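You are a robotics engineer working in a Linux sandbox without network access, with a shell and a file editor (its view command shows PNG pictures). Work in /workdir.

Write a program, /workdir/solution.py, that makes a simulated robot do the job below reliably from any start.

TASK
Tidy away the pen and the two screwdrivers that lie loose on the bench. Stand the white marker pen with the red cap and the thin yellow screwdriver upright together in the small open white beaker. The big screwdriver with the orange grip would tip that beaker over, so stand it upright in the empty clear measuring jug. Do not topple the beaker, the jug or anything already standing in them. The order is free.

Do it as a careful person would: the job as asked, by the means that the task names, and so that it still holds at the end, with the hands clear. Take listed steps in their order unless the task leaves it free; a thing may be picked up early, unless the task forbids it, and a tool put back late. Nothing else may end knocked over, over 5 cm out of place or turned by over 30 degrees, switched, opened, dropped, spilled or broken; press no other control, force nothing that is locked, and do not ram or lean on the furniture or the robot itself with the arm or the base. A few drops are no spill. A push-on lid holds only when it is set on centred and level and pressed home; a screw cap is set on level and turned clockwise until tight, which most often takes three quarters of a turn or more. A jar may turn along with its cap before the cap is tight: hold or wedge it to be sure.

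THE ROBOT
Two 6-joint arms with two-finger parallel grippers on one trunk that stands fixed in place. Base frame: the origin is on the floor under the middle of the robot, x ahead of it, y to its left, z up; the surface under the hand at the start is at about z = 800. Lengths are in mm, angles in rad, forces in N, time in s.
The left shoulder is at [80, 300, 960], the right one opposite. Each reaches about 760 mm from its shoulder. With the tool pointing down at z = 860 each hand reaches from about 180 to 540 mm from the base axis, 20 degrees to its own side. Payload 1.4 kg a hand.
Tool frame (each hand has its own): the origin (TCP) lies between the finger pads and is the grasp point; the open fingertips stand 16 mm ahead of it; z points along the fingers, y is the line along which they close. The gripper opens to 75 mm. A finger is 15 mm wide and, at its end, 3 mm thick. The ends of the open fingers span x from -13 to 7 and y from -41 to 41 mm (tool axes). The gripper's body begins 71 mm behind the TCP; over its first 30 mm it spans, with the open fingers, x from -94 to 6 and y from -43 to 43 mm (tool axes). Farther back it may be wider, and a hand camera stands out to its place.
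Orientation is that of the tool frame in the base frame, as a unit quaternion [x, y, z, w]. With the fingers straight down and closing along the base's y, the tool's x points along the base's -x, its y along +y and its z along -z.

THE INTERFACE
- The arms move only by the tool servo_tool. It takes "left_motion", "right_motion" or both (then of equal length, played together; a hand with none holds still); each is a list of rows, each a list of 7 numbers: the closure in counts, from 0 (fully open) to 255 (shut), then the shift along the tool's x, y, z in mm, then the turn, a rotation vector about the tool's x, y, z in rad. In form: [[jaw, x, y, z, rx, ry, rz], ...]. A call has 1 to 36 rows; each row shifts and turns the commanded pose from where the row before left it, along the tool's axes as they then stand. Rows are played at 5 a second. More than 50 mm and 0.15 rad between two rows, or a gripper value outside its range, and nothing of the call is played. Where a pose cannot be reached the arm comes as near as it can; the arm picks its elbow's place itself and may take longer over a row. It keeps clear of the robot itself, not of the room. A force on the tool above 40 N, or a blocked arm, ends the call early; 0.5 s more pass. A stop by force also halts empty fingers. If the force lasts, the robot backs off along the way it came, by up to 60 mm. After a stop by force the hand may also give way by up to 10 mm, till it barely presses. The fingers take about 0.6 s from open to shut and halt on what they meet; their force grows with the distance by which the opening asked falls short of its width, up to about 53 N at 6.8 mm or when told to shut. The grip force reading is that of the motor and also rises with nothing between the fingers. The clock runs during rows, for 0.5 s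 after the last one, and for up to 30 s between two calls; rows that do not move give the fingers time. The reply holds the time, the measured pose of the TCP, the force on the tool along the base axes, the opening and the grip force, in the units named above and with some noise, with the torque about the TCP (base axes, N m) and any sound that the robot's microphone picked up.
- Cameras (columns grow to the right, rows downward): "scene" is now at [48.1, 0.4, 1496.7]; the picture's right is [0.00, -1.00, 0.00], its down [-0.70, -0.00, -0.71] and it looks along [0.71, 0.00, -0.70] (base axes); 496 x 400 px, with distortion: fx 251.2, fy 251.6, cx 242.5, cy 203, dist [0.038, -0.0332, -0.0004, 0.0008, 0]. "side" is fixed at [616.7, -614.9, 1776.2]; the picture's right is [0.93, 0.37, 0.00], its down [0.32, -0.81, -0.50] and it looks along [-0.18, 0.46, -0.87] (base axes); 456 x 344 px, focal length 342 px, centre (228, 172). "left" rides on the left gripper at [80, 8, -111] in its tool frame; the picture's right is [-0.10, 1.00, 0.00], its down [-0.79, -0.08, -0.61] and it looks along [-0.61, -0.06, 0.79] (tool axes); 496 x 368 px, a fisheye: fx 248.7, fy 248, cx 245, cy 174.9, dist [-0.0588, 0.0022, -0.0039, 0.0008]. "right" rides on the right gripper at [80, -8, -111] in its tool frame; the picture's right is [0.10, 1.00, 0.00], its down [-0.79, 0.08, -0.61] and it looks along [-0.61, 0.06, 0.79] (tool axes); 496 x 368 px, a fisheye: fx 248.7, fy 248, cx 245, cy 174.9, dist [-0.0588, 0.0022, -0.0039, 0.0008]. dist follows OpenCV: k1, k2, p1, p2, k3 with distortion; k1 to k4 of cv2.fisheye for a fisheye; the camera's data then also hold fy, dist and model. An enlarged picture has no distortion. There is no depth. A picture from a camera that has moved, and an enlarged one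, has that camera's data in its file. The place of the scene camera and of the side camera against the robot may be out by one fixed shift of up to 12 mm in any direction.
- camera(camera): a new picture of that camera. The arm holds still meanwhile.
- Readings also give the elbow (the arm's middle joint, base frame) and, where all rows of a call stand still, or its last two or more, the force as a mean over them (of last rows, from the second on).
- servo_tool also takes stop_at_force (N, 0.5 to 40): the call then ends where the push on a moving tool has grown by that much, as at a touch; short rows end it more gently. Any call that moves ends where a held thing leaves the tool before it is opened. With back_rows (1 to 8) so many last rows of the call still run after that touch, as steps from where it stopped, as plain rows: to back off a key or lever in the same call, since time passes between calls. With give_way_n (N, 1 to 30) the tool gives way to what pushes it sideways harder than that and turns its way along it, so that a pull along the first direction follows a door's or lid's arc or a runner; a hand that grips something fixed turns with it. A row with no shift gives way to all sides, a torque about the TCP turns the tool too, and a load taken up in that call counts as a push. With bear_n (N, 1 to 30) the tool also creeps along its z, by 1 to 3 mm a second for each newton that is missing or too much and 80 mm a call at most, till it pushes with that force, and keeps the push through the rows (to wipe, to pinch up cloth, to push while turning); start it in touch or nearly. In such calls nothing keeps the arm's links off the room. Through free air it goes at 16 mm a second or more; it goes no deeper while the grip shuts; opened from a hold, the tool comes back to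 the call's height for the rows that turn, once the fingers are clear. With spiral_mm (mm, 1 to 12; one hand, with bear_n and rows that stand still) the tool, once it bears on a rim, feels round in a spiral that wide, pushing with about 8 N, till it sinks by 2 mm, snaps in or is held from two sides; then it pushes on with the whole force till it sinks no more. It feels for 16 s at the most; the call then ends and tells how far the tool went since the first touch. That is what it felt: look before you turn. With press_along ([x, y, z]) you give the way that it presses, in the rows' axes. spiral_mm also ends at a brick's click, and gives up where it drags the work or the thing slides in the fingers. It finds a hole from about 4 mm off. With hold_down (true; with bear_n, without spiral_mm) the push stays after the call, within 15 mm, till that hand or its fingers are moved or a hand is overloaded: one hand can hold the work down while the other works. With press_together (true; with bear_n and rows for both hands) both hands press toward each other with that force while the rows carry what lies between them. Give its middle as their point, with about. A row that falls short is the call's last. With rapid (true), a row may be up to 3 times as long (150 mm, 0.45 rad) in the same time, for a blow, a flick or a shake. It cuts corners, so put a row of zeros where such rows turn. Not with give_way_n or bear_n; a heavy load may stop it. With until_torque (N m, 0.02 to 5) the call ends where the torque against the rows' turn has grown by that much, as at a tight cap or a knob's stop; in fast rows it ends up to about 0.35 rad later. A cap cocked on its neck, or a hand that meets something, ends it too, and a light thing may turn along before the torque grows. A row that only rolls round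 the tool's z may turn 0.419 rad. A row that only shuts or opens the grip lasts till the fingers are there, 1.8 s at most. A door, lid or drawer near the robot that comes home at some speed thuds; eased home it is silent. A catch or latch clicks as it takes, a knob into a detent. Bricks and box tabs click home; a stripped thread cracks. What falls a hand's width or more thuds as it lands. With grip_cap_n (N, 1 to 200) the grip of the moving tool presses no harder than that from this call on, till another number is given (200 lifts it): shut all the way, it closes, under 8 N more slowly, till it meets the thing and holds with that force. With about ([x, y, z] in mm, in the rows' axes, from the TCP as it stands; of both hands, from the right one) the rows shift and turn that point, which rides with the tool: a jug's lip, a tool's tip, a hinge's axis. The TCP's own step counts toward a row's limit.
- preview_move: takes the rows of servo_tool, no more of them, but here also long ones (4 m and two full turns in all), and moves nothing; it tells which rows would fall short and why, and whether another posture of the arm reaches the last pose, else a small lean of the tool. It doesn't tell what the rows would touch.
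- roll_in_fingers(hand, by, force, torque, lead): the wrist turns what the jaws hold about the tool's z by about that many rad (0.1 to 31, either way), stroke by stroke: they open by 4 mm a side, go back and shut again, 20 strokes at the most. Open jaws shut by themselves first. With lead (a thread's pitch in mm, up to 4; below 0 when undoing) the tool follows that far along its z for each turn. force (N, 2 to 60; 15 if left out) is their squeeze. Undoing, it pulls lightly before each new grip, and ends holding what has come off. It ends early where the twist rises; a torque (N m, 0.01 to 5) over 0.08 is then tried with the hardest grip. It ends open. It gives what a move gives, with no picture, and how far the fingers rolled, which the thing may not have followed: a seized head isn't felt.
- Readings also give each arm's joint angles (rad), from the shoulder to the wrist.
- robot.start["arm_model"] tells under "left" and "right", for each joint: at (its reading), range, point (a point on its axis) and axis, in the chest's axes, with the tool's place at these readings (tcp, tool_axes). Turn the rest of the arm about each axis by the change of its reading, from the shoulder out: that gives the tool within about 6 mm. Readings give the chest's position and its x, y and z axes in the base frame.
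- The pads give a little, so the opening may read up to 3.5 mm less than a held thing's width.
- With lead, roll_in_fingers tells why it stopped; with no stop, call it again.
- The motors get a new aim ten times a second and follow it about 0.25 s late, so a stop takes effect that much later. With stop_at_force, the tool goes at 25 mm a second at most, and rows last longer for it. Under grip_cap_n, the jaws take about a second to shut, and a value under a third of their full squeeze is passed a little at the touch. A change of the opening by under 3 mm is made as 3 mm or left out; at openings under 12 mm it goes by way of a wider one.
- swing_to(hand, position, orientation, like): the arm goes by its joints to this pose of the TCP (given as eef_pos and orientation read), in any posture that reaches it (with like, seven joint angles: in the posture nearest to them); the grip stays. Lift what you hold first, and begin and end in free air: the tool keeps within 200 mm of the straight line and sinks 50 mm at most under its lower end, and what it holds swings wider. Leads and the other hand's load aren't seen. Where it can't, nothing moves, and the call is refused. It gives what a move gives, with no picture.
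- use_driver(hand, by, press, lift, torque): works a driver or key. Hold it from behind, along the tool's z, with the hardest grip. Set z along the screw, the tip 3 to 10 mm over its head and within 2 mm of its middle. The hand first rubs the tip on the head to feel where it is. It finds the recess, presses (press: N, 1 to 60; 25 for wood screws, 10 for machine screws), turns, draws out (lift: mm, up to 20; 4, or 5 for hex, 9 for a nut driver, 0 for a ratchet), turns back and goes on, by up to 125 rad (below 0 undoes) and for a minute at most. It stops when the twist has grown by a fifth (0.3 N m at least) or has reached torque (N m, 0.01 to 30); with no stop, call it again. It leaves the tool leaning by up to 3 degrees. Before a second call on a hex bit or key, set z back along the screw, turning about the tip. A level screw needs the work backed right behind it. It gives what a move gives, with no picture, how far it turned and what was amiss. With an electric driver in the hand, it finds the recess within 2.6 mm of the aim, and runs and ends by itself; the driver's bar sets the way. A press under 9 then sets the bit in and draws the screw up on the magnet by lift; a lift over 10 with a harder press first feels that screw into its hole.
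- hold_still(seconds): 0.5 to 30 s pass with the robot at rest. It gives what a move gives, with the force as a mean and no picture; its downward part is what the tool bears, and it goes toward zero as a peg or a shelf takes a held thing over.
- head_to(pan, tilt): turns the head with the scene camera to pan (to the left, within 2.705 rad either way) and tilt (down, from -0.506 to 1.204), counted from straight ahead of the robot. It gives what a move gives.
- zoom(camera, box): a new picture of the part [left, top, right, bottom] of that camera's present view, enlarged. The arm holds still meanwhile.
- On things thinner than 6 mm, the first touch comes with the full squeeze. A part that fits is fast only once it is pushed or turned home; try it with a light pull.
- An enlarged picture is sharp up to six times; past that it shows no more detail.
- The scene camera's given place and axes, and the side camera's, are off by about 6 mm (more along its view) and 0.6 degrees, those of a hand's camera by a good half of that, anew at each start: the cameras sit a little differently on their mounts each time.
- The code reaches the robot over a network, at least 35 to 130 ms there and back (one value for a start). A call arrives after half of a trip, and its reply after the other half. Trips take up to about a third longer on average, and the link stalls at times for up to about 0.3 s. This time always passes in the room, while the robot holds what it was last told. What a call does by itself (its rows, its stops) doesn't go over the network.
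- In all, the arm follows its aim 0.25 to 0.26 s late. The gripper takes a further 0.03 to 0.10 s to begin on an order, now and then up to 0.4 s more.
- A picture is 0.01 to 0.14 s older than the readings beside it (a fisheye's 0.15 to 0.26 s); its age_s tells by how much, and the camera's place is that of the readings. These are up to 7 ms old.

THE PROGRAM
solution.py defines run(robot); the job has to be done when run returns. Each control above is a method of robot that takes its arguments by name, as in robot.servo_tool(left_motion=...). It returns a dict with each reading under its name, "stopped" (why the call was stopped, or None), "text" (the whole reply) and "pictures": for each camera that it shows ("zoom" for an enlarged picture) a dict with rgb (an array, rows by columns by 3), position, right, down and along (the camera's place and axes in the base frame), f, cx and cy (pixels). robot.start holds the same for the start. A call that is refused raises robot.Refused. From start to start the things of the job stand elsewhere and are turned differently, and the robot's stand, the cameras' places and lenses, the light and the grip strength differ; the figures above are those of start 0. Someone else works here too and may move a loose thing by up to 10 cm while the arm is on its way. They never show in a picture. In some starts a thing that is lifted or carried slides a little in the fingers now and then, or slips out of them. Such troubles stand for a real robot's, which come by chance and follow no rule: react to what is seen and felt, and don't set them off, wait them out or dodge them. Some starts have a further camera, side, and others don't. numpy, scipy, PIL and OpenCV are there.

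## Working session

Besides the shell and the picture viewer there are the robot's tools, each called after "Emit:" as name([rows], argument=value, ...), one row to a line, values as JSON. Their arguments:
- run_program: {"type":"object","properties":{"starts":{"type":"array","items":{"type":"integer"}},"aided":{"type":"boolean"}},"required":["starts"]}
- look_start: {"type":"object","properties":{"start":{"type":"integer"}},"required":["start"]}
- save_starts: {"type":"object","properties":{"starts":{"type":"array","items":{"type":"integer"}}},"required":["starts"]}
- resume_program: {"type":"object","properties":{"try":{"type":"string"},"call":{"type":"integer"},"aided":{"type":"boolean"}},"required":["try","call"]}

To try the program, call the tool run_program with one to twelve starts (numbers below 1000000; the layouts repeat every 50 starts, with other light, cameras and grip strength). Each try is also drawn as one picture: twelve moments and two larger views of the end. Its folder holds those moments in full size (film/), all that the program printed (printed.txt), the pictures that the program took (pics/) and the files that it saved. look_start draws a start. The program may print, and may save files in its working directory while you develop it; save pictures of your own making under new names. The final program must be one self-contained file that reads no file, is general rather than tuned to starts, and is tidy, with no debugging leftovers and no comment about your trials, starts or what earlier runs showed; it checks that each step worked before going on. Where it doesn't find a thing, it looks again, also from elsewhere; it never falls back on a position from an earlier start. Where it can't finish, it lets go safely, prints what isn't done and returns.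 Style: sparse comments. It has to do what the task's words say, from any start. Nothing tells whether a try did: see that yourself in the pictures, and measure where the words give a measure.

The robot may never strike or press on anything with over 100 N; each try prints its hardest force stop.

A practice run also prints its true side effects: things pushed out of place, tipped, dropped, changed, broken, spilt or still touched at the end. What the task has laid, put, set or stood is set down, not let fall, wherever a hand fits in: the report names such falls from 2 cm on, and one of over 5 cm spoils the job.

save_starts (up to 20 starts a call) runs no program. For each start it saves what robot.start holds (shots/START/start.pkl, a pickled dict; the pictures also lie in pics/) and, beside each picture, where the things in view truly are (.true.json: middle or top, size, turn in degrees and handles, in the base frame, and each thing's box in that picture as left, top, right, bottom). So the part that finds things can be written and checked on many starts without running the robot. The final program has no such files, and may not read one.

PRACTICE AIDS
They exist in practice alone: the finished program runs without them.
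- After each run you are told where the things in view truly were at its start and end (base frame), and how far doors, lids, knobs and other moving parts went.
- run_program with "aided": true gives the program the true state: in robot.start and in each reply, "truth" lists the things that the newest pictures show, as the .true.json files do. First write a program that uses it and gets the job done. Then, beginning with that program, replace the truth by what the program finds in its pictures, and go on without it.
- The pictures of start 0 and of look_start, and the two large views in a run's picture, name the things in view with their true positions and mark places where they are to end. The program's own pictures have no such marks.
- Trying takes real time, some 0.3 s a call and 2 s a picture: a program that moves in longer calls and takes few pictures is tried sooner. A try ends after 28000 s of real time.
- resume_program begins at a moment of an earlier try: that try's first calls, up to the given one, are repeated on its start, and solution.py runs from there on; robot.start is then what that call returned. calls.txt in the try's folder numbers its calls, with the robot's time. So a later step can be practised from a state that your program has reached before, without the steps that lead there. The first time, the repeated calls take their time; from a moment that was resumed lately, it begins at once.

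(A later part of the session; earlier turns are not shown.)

```bash
cd /workdir/dev; cat p4_job.py
```

```text
# ---------------------------------------------------------------- the job

HEAD_POSES = ((0.0, 1.0), (0.5, 0.9), (-0.5, 0.9), (0.0, 0.75))
LOOKOUT_HEADINGS = (-0.5, 0.3)
LOOKOUT_JOINTS = (0.3, 1.1, 1.5, np.pi / 2, 0.0)


class Miss(Setback):
    """Worth another go with the rod still in hand."""


class Job:
    def __init__(self, robot):
        self.robot = robot
        self.arms = {hand: Arm(robot, hand) for hand in SIDE}
        self.world = World(self.arms)
        self.scene = None
        self.head = None
        self.scene_shift = np.zeros(3)  # brings what the scene camera sees in line with one arm's readings
        self.lined_up_with = None
        self.shifts_found = []
        self.last_surprise = np.zeros(3)
        self.setbacks = Counter()
        self.meant_to_stand = {}  # rods by name, counted from their vessel's foot
        self.laid_anew = Counter()

    # moving

    def go(self, arm, P, R):
        goal = inverse(arm.hand, P, R)
        if joint_margin(goal) < 0.02:
            raise Setback(f"a pose is out of the {arm.hand} arm's reach")
        held = arm.held if arm.loaded else None
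        for q in self.world.route(arm.hand, arm.q, goal, max(arm.width, arm.opening), held):
            arm.swing(q, 30 if held else 40)

    def unfold(self):
        for arm in self.arms.values():
            with suppress(Setback):
                for q in (arm.q - (0, 0.3, 0, 0, 0, 0), np.r_[arm.q[0], PARKED[1:]], PARKED):
                    arm.swing(q)
            self.park(arm)

    def park(self, arm):
        for _ in range(4):
            if arm.parked:
                return
            try:
                self.go(arm, *forward(arm.hand, PARKED)[:2])
            except Setback:
                with suppress(Setback):
                    arm.shift(50 * UP)

    # looking

    def look_from_head(self, pose):
        if pose != self.head:
            self.robot.head_to(pan=pose[0], tilt=pose[1])
            self.head, self.scene = pose, View(self.robot, "scene", self.scene_shift)
            self.world.eye = self.scene.whole.eye
        return self.scene

    def look_from_hand(self, arm):
        arm.rest()
        return View(self.robot, arm.hand)

    def views(self):
        """Ever further places to look at the bench from."""
        for pose in HEAD_POSES:
            yield self.look_from_head(pose)
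        for arm in self.arms.values():
            for heading in LOOKOUT_HEADINGS:
                with suppress(Setback):
                    self.go(arm, *forward(arm.hand, np.r_[heading, LOOKOUT_JOINTS])[:2])
                    yield self.look_from_hand(arm)
            self.park(arm)

    def line_up_scene(self, arm, by):
        by = by * (1, 1, 0)
        self.scene_shift += by
        self.world.shift(by)
        self.lined_up_with = arm

    @staticmethod
    def find_vessel(view, pictures, kind):
        found = sorted((f for p in pictures for f in search_vessel(p, kind)), key=lambda f: -f[1])
        for guess, quality in found[:3]:
            if quality > LIKELY:
                picture = view.close_up(guess.corners(), 0.4 * kind.rim_radius)
                vessel, quality = fit_vessel(picture, guess)
                if quality > SURE:
                    return replace(vessel, handle=find_handle(picture, vessel)) if kind.name == "jug" else vessel
        return None

    @staticmethod
    def find_lying(view, pictures, shape):
        found = sorted((f for p in pictures for f in search_rod(p, shape)), key=lambda f: -f[1])
        for guess, quality in found[:3]:
            if quality > LIKELY:
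                rod, quality = fit_either_way(view.close_up(guess.balls()[0], 20), guess, 6)
                if quality > SURE:
                    return rod
        return None

    def find_standing(self, view, shape):
        vessel = self.world.vessels.get(shape.goes_in)
        if vessel is None or shape.name not in self.meant_to_stand:
            return None
        picture = view.close_up(np.vstack([vessel.corners(), vessel.corners()[:8] + shape.length * UP]))
        rod, quality = fit_standing([picture], self.meant_to_stand[shape.name].moved(vessel.foot), vessel)
        return rod if quality > LIKELY and vessel.holds(rod) else None

    def survey(self):
        """Finds everything afresh, looking from elsewhere for what it misses."""
        world = self.world
        if self.lined_up_with:
            self.line_up_scene(None, np.mean(self.shifts_found or [np.zeros(3)], axis=0) - self.scene_shift)
        missing = {thing.name: thing for thing in (BEAKER, JUG, *SHAPES)}
        first_pictures = None
        for view in self.views():
            pictures = view.tiles()
            first_pictures = first_pictures or pictures
            for name, kind in list(missing.items()):
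                if isinstance(kind, Vessel):
                    known, thing = world.vessels, self.find_vessel(view, pictures, kind)
                else:
                    known, thing = world.rods, self.find_standing(view, kind) or self.find_lying(view, pictures, kind)
                if thing:
                    known[name] = thing
                    del missing[name]
            if not missing:
                break
        for arm in self.arms.values():
            self.park(arm)
        self.look_from_head(HEAD_POSES[0])
        world.keep_off = []
        for name in missing:
            world.rods.pop(name, None)
            world.vessels.pop(name, None)
        world.bench = BenchMap(first_pictures, [*world.rods.values(), *world.vessels.values()])

    def see_in_hand(self, arm):
        """Finds with the hand's camera how the rod has slid or skewed in the fingers."""
        held, picture = arm.held, self.look_from_hand(arm).whole
        if not arm.loaded:
            raise Setback(f"the {held.shape.name} is not in the fingers")
        guess, across = held.moved(arm.P, arm.R), arm.R[:, 1]
        rod, quality = fit_rod([picture], guess, held.pinch, [9 * guess.axis, 2 * across],
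                               rad(4) * np.cross(guess.axis, across),
                               [(0, held.pinch - 4), (held.pinch + 4, held.shape.length)])
        if quality > LIKELY:
            arm.held = rod.relative_to(arm.P, arm.R)

    def check_vessel(self, name, picture):
        """Brings a vessel's place up to date and raises Miss if it has moved. Tells whether it is in sight."""
        world, old = self.world, self.world.vessels[name]
        vessel, quality = fit_vessel(picture, old, 6)
        if quality < LIKELY:
            wide = self.scene.close_up(old.corners() + 100 * unit((old.corners() - old.foot) * (1, 1, 0)))
            vessel = self.find_vessel(self.scene, [wide], old)
            if vessel is None:
                return False
        by = vessel.foot - old.foot
        world.rods.update({rod.shape.name: rod.moved(by) for rod in world.standing_in(old)})
        world.vessels[name] = vessel
        if np.linalg.norm(by) > 0.6 * vessel.rim_radius:
            raise Miss(f"the {name} has moved")
        return True

    def check_vessels(self, arm):
        """Raises Miss if a vessel that this arm doesn't hide has moved."""
        for name, vessel in list(self.world.vessels.items()):
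            if hidden_share(self.world.eye, vessel.corners(), *arm.balls()) < 0.2:
                self.check_vessel(name, self.scene.close_up(vessel.corners(), 20))

    def post_lookout(self, arm):
        """Brings the free hand to where its camera sees the held rod and its vessel."""
        helper, vessel = self.arms[OTHER[arm.hand]], self.world.vessels[arm.held.shape.goes_in]
        helper.opening = FULL_OPENING
        for pose in self.world.lookouts(helper.hand, vessel, arm.held.moved(arm.P, arm.R))[:12:3]:
            with suppress(Setback):
                self.go(helper, *pose)
                if aim_camera(self.look_from_hand(helper).close_up(vessel.corners(), 35), vessel)[1] > LIKELY:
                    return

    def pictures_of(self, name, rod, helper):
        """Pictures of a vessel and a rod from the head and from the free hand, as far as they show the vessel."""
        points = np.vstack([rod.balls()[0], self.world.vessels[name].corners()])
        ahead = self.scene.close_up(points)
        if not self.check_vessel(name, ahead):
            return []
        aside, quality = aim_camera(View(self.robot, helper.hand).close_up(points, 25), self.world.vessels[name])
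        return [ahead, aside] if quality > LIKELY else [ahead]

    def locate(self, arm, held, doubt):
        """Measures the held rod against its vessel, so that the errors of arms and cameras cancel.

        Returns the rod in the tool frame as it reads, or None, and the number of views that showed it.
        """
        world, name, s = self.world, held.shape.goes_in, held.pinch
        guess = held.moved(arm.P - arm.droop * UP, arm.R)
        pictures = self.pictures_of(name, guess, self.arms[OTHER[arm.hand]])
        if not pictures:
            return None, 0
        rod, quality, views = fit_held(pictures, guess, s, world.vessels[name], doubt)
        if quality < LIKELY:
            return None, 0
        for other in world.standing_in(world.vessels[name]) if doubt > 8 else ():
            refit, quality = fit_standing(pictures, other, world.vessels[name])
            world.rods[other.shape.name] = refit if quality > SURE else other
        error = guess.at(s) - rod.at(s)
        self.line_up_scene(arm, error)
        arm.droop += error[2]
        return rod.moved(error).relative_to(arm.P - (arm.droop - error[2]) * UP, arm.R), views

    # taking hold

    def choose_grasp(self, rod):
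        grasp = self.world.direct_grasp(rod)
        if grasp is None or (grasp.total > 3 and self.laid_anew[rod.shape.name] < 2):
            other = self.world.turning_grasp(rod)
            if other and (grasp is None or other.total + 1 < grasp.total):
                grasp = other
        if grasp is None:
            raise Setback(f"no way to take hold of the {rod.shape.name}")
        return grasp

    def safe_lift(self, grasp):
        """How high to come in over a rod: higher near other things while this arm's error is still unknown."""
        lift = APPROACH
        while self.lined_up_with is not self.arms[grasp.hand] and lift < 150:
            q, higher = (inverse(grasp.hand, grasp.P + h * UP, grasp.R) for h in (lift, lift + 25))
            balls = arm_balls(grasp.hand, q, grasp_opening(grasp.rod.shape))
            if self.world.gap(grasp.hand, *balls, (grasp.rod.shape.name,)) > 25 or joint_margin(higher) < 0.05:
                break
            lift += 25
        return lift

    def see_below(self, arm, rod, s):
        """Finds a lying rod with the hand's camera. A big offset counts as the cameras' error only if it recurs."""
        picture = self.look_from_hand(arm).whole
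        near, quality = best_fit(fit_lying(picture, rod, doubt) for doubt in (13, 25))
        anywhere, its_quality = best_fit(search_rod(picture, rod.shape))
        seen, quality = (anywhere, its_quality) if its_quality > quality + 0.15 else (near, quality)
        if quality > LIKELY and seen.axis @ rod.axis > np.cos(rad(15)):
            offset = (seen.at(s) - rod.at(s)) * (1, 1, 0)
            if np.linalg.norm(offset) < 30 or np.linalg.norm(offset - self.last_surprise) < 20:
                return seen, quality
            self.last_surprise = offset
        raise Setback(f"the {rod.shape.name} is not where it was")

    def come_over(self, rod):
        """Brings an open hand over the rod, correcting the grasp by that hand's own camera."""
        world, name, opening = self.world, rod.shape.name, grasp_opening(rod.shape)
        grasp = self.choose_grasp(rod)
        for _ in range(7):
            arm, lift, s = self.arms[grasp.hand], self.safe_lift(grasp), grasp.held.pinch
            self.park(self.arms[OTHER[grasp.hand]])
            arm.opening = opening
            self.go(arm, grasp.P + lift * UP, grasp.R)
            arm.settle(grasp.P + lift * UP, 2.5)
            seen, quality = self.see_below(arm, grasp.rod, s)
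            error, askew = seen.at(s) - grasp.rod.at(s), np.arccos(min(seen.axis @ grasp.rod.axis, 1))
            self.line_up_scene(arm, error)
            world.rods[name] = seen.reversed() if seen.shape.turned else seen
            grasp = grasp.following(seen)
            if world.stance_cost(arm.hand, grasp.P, grasp.R, opening, (name,), 0.03) > grasp.cost + 2:
                grasp = self.choose_grasp(world.rods[name])
            elif quality > SURE and lift == APPROACH and np.linalg.norm(error) < 6 and askew < rad(4):
                self.shifts_found.append(self.scene_shift.copy())
                arm.straight(arm.aim[0] + error, grasp.R)
                self.check_vessels(arm)
                return grasp
        raise Setback(f"the hand doesn't come to rest over the {name}")

    def reach_down(self, arm, grasp):
        """Sets the open fingers on the bench on either side of the rod. Returns the rod as the hand sees it."""
        shape, s = grasp.rod.shape, grasp.held.pinch
        for _ in range(3):
            height = arm.descend(grasp.P + grasp.dip * UP)
            if height > 16 + 4 * self.setbacks[shape.name]:
                self.world.failed.append((shape.name, arm.hand, grasp.R))
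                raise Setback(f"the fingers met something beside the {shape.name}")
            picture, expected = self.look_from_hand(arm).whole, grasp.rod.moved(height * UP)
            rod, quality = fit_lying(picture, expected, 7)
            ray = expected.at(s) - picture.eye  # the bench under the fingers tells the range better than the picture
            rod = rod.moved(ray * (expected.at(s) - rod.at(s))[2] / ray[2])
            lying = rod.relative_to(arm.P - grasp.dip * UP, arm.R)
            if quality < LIKELY or abs(lying.at(s)[1]) > 10:
                break
            if abs(lying.pinch - s) < 8:
                return rod
            error = (s - lying.pinch) * rod.axis
            self.line_up_scene(arm, error)
            grasp = grasp.following(grasp.rod.moved(error))
            arm.rise(20)
            arm.settle(arm.P + error, 2)
        self.world.failed.append((shape.name, arm.hand, grasp.R))
        raise Setback(f"the {shape.name} is not between the fingers")

    def pick(self, arm, grasp):
        shape, rod = grasp.rod.shape, self.reach_down(arm, grasp)
        if grasp.dip > 4:
            arm.set_opening(2 * shape.radius + 8)
            arm.shift(-grasp.dip * UP)
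        arm.set_opening(0)
        if not 1.2 * shape.radius < arm.width < 2 * shape.radius + 7:
            arm.let_go(grasp_opening(shape))
            self.world.failed.append((shape.name, arm.hand, grasp.R))
            raise Setback(f"the fingers missed the {shape.name}")
        lying = rod.relative_to(arm.P, arm.R)
        axis = unit(lying.axis * (1, 0, 1))
        arm.held = Rod(shape, lying.at(lying.pinch) * (1, 0, 1) - lying.pinch * axis, axis)
        arm.straight(arm.P + 45 * UP, step=15)
        self.see_in_hand(arm)

    # setting down

    def lay(self, arm, grasp, P, R):
        self.go(arm, P + 45 * UP, R)
        self.see_in_hand(arm)
        axis = R @ arm.held.axis
        arm.straight(arm.aim[0], turn_between(axis, unit(axis * (1, 1, 0))) @ R)
        arm.descend(P)
        self.world.rods[arm.held.shape.name] = arm.held.moved(arm.P, arm.R)
        arm.shift((4 + grasp.dip) * UP)
        arm.let_go(grasp_opening(arm.held.shape))

    def foot_as_read(self, arm):
        return self.world.vessels[arm.held.shape.goes_in].foot + arm.droop * UP

    def tip_aside(self, arm, held, push, height):
        """Pushes the rod that stands in the way over to the rim, with the held rod's tip at this height."""
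        vessel = self.world.vessels[held.shape.goes_in]
        touch = self.world.standing_in(vessel)[0].at(height)
        end = touch + (6 - (touch - vessel.foot) @ push) * push + arm.droop * UP
        for back in (35, 0, 45):
            P = end - back * push - arm.R @ held.tip
            arm.shift(P - arm.P, 10)
            arm.settle(P, 2)

    def bring_over_vessel(self, arm):
        """Plans how to stand the held rod up, and brings its tip over the vessel by way of a look from close by."""
        shape = arm.held.shape
        hover = self.world.vessels[shape.goes_in].depth + HOVER + 10
        seen, arm.droop = None, 4.0
        with suppress(Miss):
            self.check_vessels(arm)
        for _ in range(6):
            placing = self.world.placing(arm.hand, seen or arm.held, arm.R if seen else None)
            if placing is None:
                raise Setback(f"no way to stand the {shape.name} up from this grasp")
            P, R = placing.pose(self.foot_as_read(arm), hover)
            if not seen or angle_between(arm.R, R) > rad(20):
                self.go(arm, self.world.stand_off(arm.hand, P, R, arm.held), R)
            elif placing.push is not None:
                self.tip_aside(arm, seen, placing.push, hover)
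            else:
                self.go(arm, P, R)
                return placing
            if not seen:
                self.post_lookout(arm)
            self.see_in_hand(arm)
            seen, _ = self.locate(arm, arm.held, 15)
            if not seen:
                self.world.failed.append((shape.name, arm.hand, R))
        raise Miss(f"the {shape.name} is not seen well at the {shape.goes_in}")

    def steer(self, arm, placing, height):
        """Brings the rod onto its way into the vessel at this height. Returns the number of views that confirm it."""
        vessel = self.world.vessels[arm.held.shape.goes_in]
        inside = height < vessel.depth
        for _ in range(3 if inside else 6):
            seen, views = self.locate(arm, placing.held, 4 if inside else 8)
            if seen is None:
                break
            placing.held = seen
            P, R = placing.pose(self.foot_as_read(arm), height)
            lower_part = seen.at(np.array([0, max(vessel.depth - height, 30)]))
            off = P + lower_part @ R.T - arm.P - lower_part @ arm.R.T
            off, askew = np.linalg.norm(off * (1, 1, 0.5), axis=1).max(), angle_between(R, arm.R) > rad(4)
            if off < 1 + inside + 0.055 * vessel.rim_radius and not askew:
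                return views
            if inside and off > 0.7 * vessel.rim_radius:
                raise Miss(f"the {seen.shape.name} is not going into the {vessel.name}")
            if joint_margin(inverse(arm.hand, P, R)) < 0.03:
                break
            if askew or not inside:
                arm.straight(arm.aim[0] + P - arm.P, R @ arm.R.T @ arm.aim[1], 12)
            arm.settle(P + (R - arm.R) @ lower_part.mean(0), 1.5, 3 if inside else 6)
        return 0

    def lower_in(self, arm, placing):
        """Lowers the rod in stages, each checked by sight, till its tip stands on the vessel's floor."""
        shape, vessel = arm.held.shape, self.world.vessels[arm.held.shape.goes_in]

        def down_to(height):
            return arm.descend(placing.pose(self.foot_as_read(arm), 0)[0], placing.way, height)

        if not (views := self.steer(arm, placing, vessel.depth + HOVER)):
            raise Miss(f"the {shape.name} doesn't come to rest over the {vessel.name}")
        above, leeway = arm.P, 4 if views > 1 and not vessel.clear else 13
        try:
            for height in (0.55 * vessel.depth, 7):
                if down_to(height) > height + leeway:
                    raise Miss(f"the {shape.name} met something on its way into the {vessel.name}")
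                self.steer(arm, placing, height)
            if not -leeway - 6 < down_to(-leeway - 8) < leeway + 2:
                raise Miss(f"the {shape.name} doesn't meet the floor of the {vessel.name}")
        except Setback:
            if arm.loaded:
                arm.straight(above + 15 * placing.way, step=12)
            raise

    def stand(self, arm):
        world, shape = self.world, arm.held.shape
        for goes_left in (2, 1, 0):
            try:
                placing = self.bring_over_vessel(arm)
                self.meant_to_stand[shape.name] = placing.rod
                self.lower_in(arm, placing)
                break
            except Miss:
                world.failed.append((shape.name, arm.hand, arm.R))
                if not goes_left:
                    raise
        vessel = world.vessels[shape.goes_in]
        world.rods[shape.name] = placing.rod.moved(vessel.foot)
        world.keep_off = [replace(vessel, height=shape.length + 3, rim_radius=vessel.rim_radius + 26, handle=None)]
        arm.let_go(release_opening(shape))

    def put_back(self, arm, grasp):
        for _ in range(4):
            if arm.loaded:
                with suppress(Setback):
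                    return self.lay(arm, grasp, grasp.P, grasp.R)
                with suppress(Setback):
                    arm.shift(30 * UP)

    def withdraw(self, arm):
        with suppress(Setback):
            if arm.opening == 0:
                arm.let_go(arm.width + 10)
            arm.rise(85)
        self.park(arm)

    def handle(self, rod):
        """Stands a lying rod up or, if it lies badly for that, lays it down in a better way."""
        try:
            grasp = self.come_over(rod)
            arm = self.arms[grasp.hand]
            try:
                self.pick(arm, grasp)
                if grasp.lay_at:
                    self.laid_anew[rod.shape.name] += 1
                    self.lay(arm, grasp, *grasp.lay_at)
                else:
                    self.stand(arm)
            finally:
                self.put_back(arm, grasp)
        finally:
            for arm in self.arms.values():
                if not arm.parked:
                    self.withdraw(arm)

    def left_to_do(self):
        standing = [rod.shape.name for vessel in self.world.vessels.values()
                    for rod in self.world.standing_in(vessel) if rod.shape.goes_in == vessel.name]
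        return [shape for shape in SHAPES if shape.name not in standing]

    def next_rod(self):
        """The thin screwdriver waits for the pen, which needs more room and weighs the beaker down."""
        world, left = self.world, self.left_to_do()
        ready = [shape for shape in left if shape.name in world.rods and shape.goes_in in world.vessels
                 and self.setbacks[shape.name] < 6 and not (shape is THIN and PEN in left)]
        return world.rods[min(ready, key=lambda shape: self.setbacks[shape.name] // 2).name] if ready else None


def run(robot):
    job = Job(robot)
    job.unfold()
    job.survey()
    for _ in range(20):
        rod = job.next_rod()
        if rod is None:
            break
        try:
            job.handle(rod)
        except Setback as setback:
            job.setbacks[rod.shape.name] += 1
            print(f"Setback: {setback}.")
        job.survey()
    undone = job.left_to_do()
    for shape in undone:
        print(f"Not done: the {shape.name} is not seen standing in the {shape.goes_in}.")
    if not undone:
        print("Done: the pen and the thin screwdriver stand in the beaker, the big screwdriver in the jug.")
```

```bash
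cd /workdir/dev; grep -n "not between" /workdir/runs/035_start1208/out.txt /workdir/runs/035_start1248/out.txt; ls /workdir/runs/035_start1208
```

```text
/workdir/runs/035_start1208/out.txt:93:[ 134.7 #115] pick SETBACK the thin screwdriver is not between the fingers
/workdir/runs/035_start1208/out.txt:95:[ 143.0 #117] PRINT Setback: the thin screwdriver is not between the fingers.
/workdir/runs/035_start1248/out.txt:92:[ 136.6 #112] pick SETBACK the thin screwdriver is not between the fingers
/workdir/runs/035_start1248/out.txt:94:[ 144.7 #114] PRINT Setback: the thin screwdriver is not between the fingers.
calls.txt
film
film.png
log.pkl
out.txt
pics
printed.txt
solution.py
```

```bash
cd /workdir/dev; sed -n 78,112p /workdir/runs/035_start1208/out.txt | cut -c1-230; echo; sed -n 78,110p /workdir/runs/035_start1248/out.txt | cut -c1-230; cat sv.py
```

```text
[ 107.4 #98]     fit_standing marker pen q 0.96 d [1.1 0.8 0. ] ang 2.5 err [ 8.5 -3.1 -2.2] #59
[ 107.4 #98]     fit_standing marker pen q 0.96 d [1.3 2.1 0. ] ang 12.6 err [ 8.7 -3.1 -2.1] #60
[ 107.4 #99]     find_lying thin screwdriver q 0.98 d [ 0.4 -0.5  0. ] ang 0.3 err [ 4.4 -2.8  0.4] #61
[ 107.4 #99]     find_lying thin screwdriver q 0.75 d [ 1.4 -0.5  0. ] ang 0.7 err [56.1 -7.5  0.4] #62
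[ 107.4 #100]     find_lying big screwdriver q 0.93 d [ 0.1 -1.1  0. ] ang 0.2 err [  7.3 -10.    1.5] #63
[ 107.4 #100]     find_lying big screwdriver q 0.27 d [-0.1 -0.6  0. ] ang 1.8 err [-10.3  11.1   1.5] #64
[ 107.4 #100] survey left ['thin screwdriver', 'big screwdriver'] shift [-0.5 -7.1  0. ] (2.8s)
[ 107.4 #100] choose_grasp thin screwdriver left turned=False slant -10 dip 0.0 cost 0.06 later 3.10 lay [504.3 248.1 816.8] (9.4s)
[ 127.1 #104]     see_below thin screwdriver q 0.96 d [ 0.2 -1.4 -5.1] ang 2.4 err [ 4.6 -4.7 -4.7] #66
[ 127.1 #104]     see_below thin screwdriver q 0.95 d [-0.8 -1.2 -3.7] ang 2.4 err [ 3.6 -4.5 -3.3] #67
[ 128.4 #106]     check_vessel beaker q 0.90 d [-0. -0.  0.] at [512.   54.5 800. ] err [ 7.  -4.5] #68
[ 128.4 #107]     check_vessel jug q 0.73 d [-0. -0.  0.] at [ 525.4 -131.9  800. ] err [ 9.2 -8. ] #69
[ 128.4 #107] come_over  (9.9s)
[ 133.9 #113] descend height 4.6 off [ 0.3 -0.4  4.6] lag [ -2.5   0.  -12.9] (0.0s)
[ 134.7 #115]     reach_down thin screwdriver q 0.00 d [-0.6 -2.9 -0.8] ang 1.1 err [  1.9 -69.9  -0.9] #70
[ 134.7 #115] pick SETBACK the thin screwdriver is not between the fingers
[ 143.0 #117] withdraw left parked True (0.0s)
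[ 143.0 #117] PRINT Setback: the thin screwdriver is not between the fingers.
[ 143.0 #120]     find_vessel beaker q 0.88 d [-1.  -0.1  0. ] at [511.8  55.  800. ] err [ 6.8 -4. ] #71
[ 143.0 #121]     find_vessel jug q 0.72 d [ 0.6 -0.1  0. ] at [ 525.3 -131.5  800. ] err [ 9.2 -7.6] #72
[ 143.0 #122]     fit_standing marker pen q 0.96 d [1.9 0.8 0. ] ang 2.5 err [ 8.9 -3.5 -2.1] #73
[ 143.0 #122]     fit_standing marker pen q 0.96 d [1.9 2.1 0. ] ang 12.6 err [ 9.1 -3.5 -2.1] #74
[ 143.0 #123]     find_lying thin screwdriver q 0.97 d [ 0.9 -0.4  0. ] ang 0.6 err [ 4.  -2.3  0.4] #75
[ 143.0 #123]     find_lying thin screwdriver q 0.75 d [ 1.8 -0.2  0. ] ang 1.0 err [55.9  0.9  0.4] #76
[ 143.0 #124]     find_lying big screwdriver q 0.93 d [-0.3 -0.6  0. ] ang 0.1 err [  7.5 -10.5   1.5] #77
[ 143.0 #124]     find_lying big screwdriver q 0.27 d [-0.4  0.3  0. ] ang 2.0 err [-10.1  10.9   1.5] #78
[ 143.0 #124] survey left ['thin screwdriver', 'big screwdriver'] shift [-0.4 -7.5  0. ] (2.9s)
[ 143.0 #124] choose_grasp thin screwdriver left turned=False slant -30 dip 0.0 cost 0.78 later 2.64 lay [507.2 282.8 816.9] (10.6s)
[ 163.3 #128]     see_below thin screwdriver q 0.97 d [ 6.  -1.7 -6. ] ang 2.6 err [10.1 -4.6 -5.6] #80
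[ 163.3 #128]     see_below thin screwdriver q 0.92 d [ 2.  -1.8 -3.5] ang 2.6 err [ 6.1 -4.7 -3.1] #81
[ 166.1 #132]     see_below thin screwdriver q 0.96 d [-1.4 -0.1  1.5] ang 0.0 err [ 8.7 -4.7 -4.1] #82
[ 166.1 #132]     see_below thin screwdriver q 0.95 d [-1.6 -0.2  1.4] ang 0.1 err [ 8.5 -4.7 -4.2] #83
[ 167.3 #134]     check_vessel beaker q 0.90 d [-0.3 -0.   0. ] at [516.1  53.7 800. ] err [11.1 -5.3] #84
[ 167.3 #135]     check_vessel jug q 0.73 d [-0.1 -0.   0. ] at [ 529.8 -132.8  800. ] err [13.7 -8.9] #85
[ 167.3 #135] come_over  (11.6s)

[ 107.5 #92]     fit_standing marker pen q 0.98 d [0.8 0.8 0. ] ang 11.9 err [ 1.8 -5.8 -2. ] #60
[ 107.5 #93]     find_lying thin screwdriver q 0.99 d [-0.4  0.2  0. ] ang 0.6 err [ 0.6 -4.5  0.4] #61
[ 107.5 #93]     find_lying thin screwdriver q 0.76 d [-0.8 -0.2  0. ] ang 0.2 err [-2.  46.1  0.4] #62
[ 107.5 #94]     find_lying big screwdriver q 0.88 d [-0.3  0.   0. ] ang 0.1 err [-0.6  0.4  1.5] #63
[ 107.5 #94]     find_lying big screwdriver q 0.27 d [ 1.7 -1.2  0. ] ang 2.8 err [ 21.5 -18.8   1.5] #64
[ 107.5 #94] survey left ['thin screwdriver', 'big screwdriver'] shift [  4.1 -10.1   0. ] (3.2s)
[ 107.5 #94] choose_grasp thin screwdriver left turned=False slant 19 dip 0.0 cost 0.00 later 3.37 lay None (8.1s)
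[ 125.2 #97]     see_below thin screwdriver q 0.98 d [1.8 0.2 4.8] ang 1.2 err [ 2.7 -4.2  5.2] #66
[ 125.2 #97]     see_below thin screwdriver q 0.98 d [1.9 0.2 4.8] ang 1.2 err [ 2.7 -4.3  5.2] #67
[ 126.3 #99]     check_vessel beaker q 0.93 d [-0.2  0.1  0. ] at [421.5  83.4 800. ] err [ 2.5 -4.6] #68
[ 126.3 #100]     check_vessel jug q 0.66 d [-1.   0.2  0. ] at [482.2 -88.  800. ] err [-0.2 -5.1] #69
[ 126.3 #100] come_over  (8.5s)
[ 135.7 #110] descend height -6.7 off [ 0.5 -0.6 -6.7] lag [ -2.7  -1.  -13.3] (0.0s)
[ 136.6 #112]     reach_down thin screwdriver q 0.33 d [-15.8 -19.5  12.4] ang 2.2 err [ 4.4 31.2 10.9] #70
[ 136.6 #112] pick SETBACK the thin screwdriver is not between the fingers
[ 144.7 #114] withdraw left parked True (0.1s)
[ 144.7 #114] PRINT Setback: the thin screwdriver is not between the fingers.
[ 144.7 #117]     find_vessel beaker q 0.92 d [-0.4 -0.6  0. ] at [421.2  83.3 800. ] err [ 2.2 -4.7] #71
[ 144.7 #118]     find_vessel jug q 0.65 d [ 0.7 -0.3  0. ] at [482.5 -88.3 800. ] err [ 0.  -5.4] #72
[ 144.7 #119]     fit_standing marker pen q 0.98 d [ 1.3 -0.4  0. ] ang 1.5 err [ 2.2 -5.9 -2. ] #73
[ 144.7 #119]     fit_standing marker pen q 0.98 d [1.2 1.1 0. ] ang 11.8 err [ 2.8 -5.6 -1.9] #74
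[ 144.7 #120]     find_lying thin screwdriver q 1.00 d [-0.4 -1.   0. ] ang 0.0 err [ 1.5 -4.2  0.4] #75
[ 144.7 #120]     find_lying thin screwdriver q 0.76 d [-0.4 -1.1  0. ] ang 0.1 err [ 2.1 46.8  0.4] #76
[ 144.7 #121]     find_lying big screwdriver q 0.88 d [-0.2 -0.3  0. ] ang 0.0 err [0.2 0.3 1.5] #77
[ 144.7 #121]     find_lying big screwdriver q 0.26 d [ 1.5 -1.3  0. ] ang 2.4 err [ 22.1 -18.7   1.5] #78
[ 144.7 #121] survey left ['thin screwdriver', 'big screwdriver'] shift [  4.8 -10.    0. ] (3.2s)
[ 144.7 #121] choose_grasp thin screwdriver left turned=False slant 12 dip 1.6 cost 1.53 later 3.10 lay None (10.3s)
[ 166.2 #125]     see_below thin screwdriver q 0.96 d [ 0.9 -1.9  3.3] ang 1.1 err [ 2.7 -6.1  3.7] #80
[ 166.2 #125]     see_below thin screwdriver q 0.96 d [ 0.9 -2.1  3.9] ang 1.0 err [ 2.6 -6.3  4.3] #81
[ 167.5 #127]     check_vessel jug q 0.66 d [-1.2 -0.4  0. ] at [481.7 -90.6 800. ] err [-0.8 -7.7] #82
[ 167.5 #127] come_over  (10.8s)
[ 175.0 #135] descend height -4.8 off [ 0.3 -0.6 -4.8] lag [ -2.9   0.5 -11.5] (0.0s)
[ 175.8 #137]     reach_down thin screwdriver q 0.97 d [-0.2  0.7 -0.4] ang 0.1 err [ 2.4 -5.4 -1.5] #83
exec(open('/workdir/dev/base.py').read())
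# usage: sv.py run cols scale i,j,k
L=load(sys.argv[1]); show(L,[int(i) for i in sys.argv[4].split(',')],int(sys.argv[2]),float(sys.argv[3]))
```

```bash
cd /workdir/dev; cat base.py | head -60; cat /workdir/runs/035_start1208/printed.txt | head -20; sed -n 100,118p /workdir/runs/035_start1208/calls.txt | cut -c1-200; python sv.py 035_start1208 2 1.0 66,70; cp m1.png m2.png; python sv.py 035_start1248 2 1.0 66,70
```

```text
import sys,time,pickle,glob; sys.path.insert(0,'/workdir/dev')
from tab import truth
for f in ('p1_geom','p2_see','p3_plan'): exec(compile(open(f'/workdir/dev/{f}.py').read(),f,'exec'))
NAMES={'marker pen':PEN,'precision driver':THIN,'cross screwdriver':BIG}
np.set_printoptions(precision=1,suppress=True,linewidth=170)
def true_rod(t):
    sh=NAMES[t['name']]; y,e=rad(t['yaw']),rad(t['tilt']); d=level(y)*np.cos(e)
    d=d+np.sin(e)*UP*(1 if sh is PEN else -1); ax=d if sh is PEN else -d
    return Rod(sh,np.array(t['centre'])-ax*sh.length/2,ax)
def true_vessel(t):
    c=t['centre']; f=np.array([c[0],c[1],800.]); d=level(rad(t['yaw']))
    return replace(BEAKER,foot=f) if 'beaker' in t['name'] else replace(JUG,foot=f-14*d,handle=d)
def draw(pic,things,scale=1.0,gamma=0.8):
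    im=cv2.resize((255*(pic.data['rgb'][...,::-1]/255.)**gamma).astype(np.uint8),None,fx=scale,fy=scale,interpolation=cv2.INTER_CUBIC)
    def line(P,col=(0,255,0)):
        u,v=pic.project(np.array(P)); 
        cv2.polylines(im,[np.rint(((np.c_[u,v].clip(-3e3,3e3)+.5)*scale-.5)*8).astype(np.int32)],False,col,1,cv2.LINE_AA,3)
    for t in things:
        if isinstance(t,Rod):
            n=unit(np.cross(t.axis,t.tip-pic.eye)); m=np.cross(n,t.axis); o=t.shape.outline
            for sg in(-1,1): line(t.at(o[:,0])+sg*o[:,1:]*n)
            a=np.linspace(0,6.3,20)[:,None]
            for c,pts in t.shape.sections:
                for s,r in (pts[0],pts[-1]): line(t.at(s)+r*(np.cos(a)*n+np.sin(a)*m),(255,255,0))
        else:
            c=level(np.linspace(0,6.3,40)); line(t.foot+t.foot_radius*c); line(t.rim+t.rim_radius*c)
            if t.handle is not None: line([t.foot+r*t.handle+h*UP for r,h in((60,130),(93,130),(93,35))])
    return im
def sheet(ims,cols,out='/workdir/dev/m1.png'):
    h=max(i.shape[0] for i in ims); w=max(i.shape[1] for i in ims); M=np.zeros(((len(ims)+cols-1)//cols*h,cols*w,3),np.uint8)
    for k,i in enumerate(ims): M[k//cols*h:k//cols*h+i.shape[0],k%cols*w:k%cols*w+i.shape[1]]=i
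    cv2.imwrite(out,M)
SH={s.name:s for s in SHAPES}
def unpic(d):
    d=dict(d); d['rgb']=cv2.imdecode(d['rgb'],1); return Picture(d)
def unrod(t): return Rod(SH[t[0]].reversed() if t[1] else SH[t[0]],t[2],t[3])
def unves(t): return replace(BEAKER if t[0]=='beaker' else JUG,foot=t[1],handle=t[2])
class FakeArm:
    def __init__(s,h): s.hand=h; s.q=PARKED; s.width=75
    def balls(s): return arm_balls(s.hand,s.q,s.width)
def world_from(e):
    w=World({h:FakeArm(h) for h in SIDE}); pics=[unpic(p) for p in e['pics']]
    for t in e['things']:
        if len(t)==4: w.rods[t[0]]=unrod(t)
        else: w.vessels[t[0]]=unves(t)
    w.bench=BenchMap(pics,[*w.rods.values(),*w.vessels.values()]); w.eye=pics[0].eye; return w
def load(run): return pickle.load(open(sorted(glob.glob(f'/workdir/runs/{run}*/log.pkl'))[0] if not run[0]=='s' else sorted(glob.glob(f'/workdir/runs/*_{run}/log.pkl'))[-1],'rb'))
def show(L,idx,cols=4,scale=0.8,out='/workdir/dev/m1.png'):
    ims=[]
    for i in idx:
        e=L[i]
        if e['tag']=='map': ims+=[draw(unpic(p),[unrod(t) if len(t)==4 else unves(t) for t in e['things']],scale) for p in e['pics']]; continue
        im=draw(unpic(e['pic']),[unrod(e['fit']) if 'fit' in e else unves(e['vessel'])],scale)
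        cv2.putText(im,f"{i} {e['tag']} {e['q']:.2f}",(4,14),0,0.45,(0,255,255),1); ims.append(im)
        ims+=[draw(unpic(p),[unrod(e['fit'])],scale) for p in e.get('more',[])]
    sheet(ims,cols,out)
import json
exec(compile(open('/workdir/dev/p4_job.py').read(),'p4_job','exec'))
def pic(run,name):
    f=glob.glob(f'/workdir/runs/{run}/pics/{name}*.png')[0]; d=json.load(open(f[:-3]+'json')); d['rgb']=cv2.imread(f)[...,::-1].copy(); return Picture(d)
Setback: the thin screwdriver is not between the fingers.
Done: the pen and the thin screwdriver stand in the beaker, the big screwdriver in the jug.
100 110.1 s zoom
101 125.6 s servo_tool
102 126.4 s servo_tool
103 127.1 s servo_tool
104 127.2 s camera
105 128.4 s servo_tool
106 128.5 s zoom
107 128.6 s zoom
108 129.7 s servo_tool
109 130.6 s servo_tool
110 131.6 s servo_tool
111 132.4 s servo_tool
112 133.2 s servo_tool
113 133.9 s servo_tool
114 134.7 s servo_tool
115 134.8 s camera
116 137.6 s servo_tool
117 143.0 s servo_tool
118 143.1 s zoom
```

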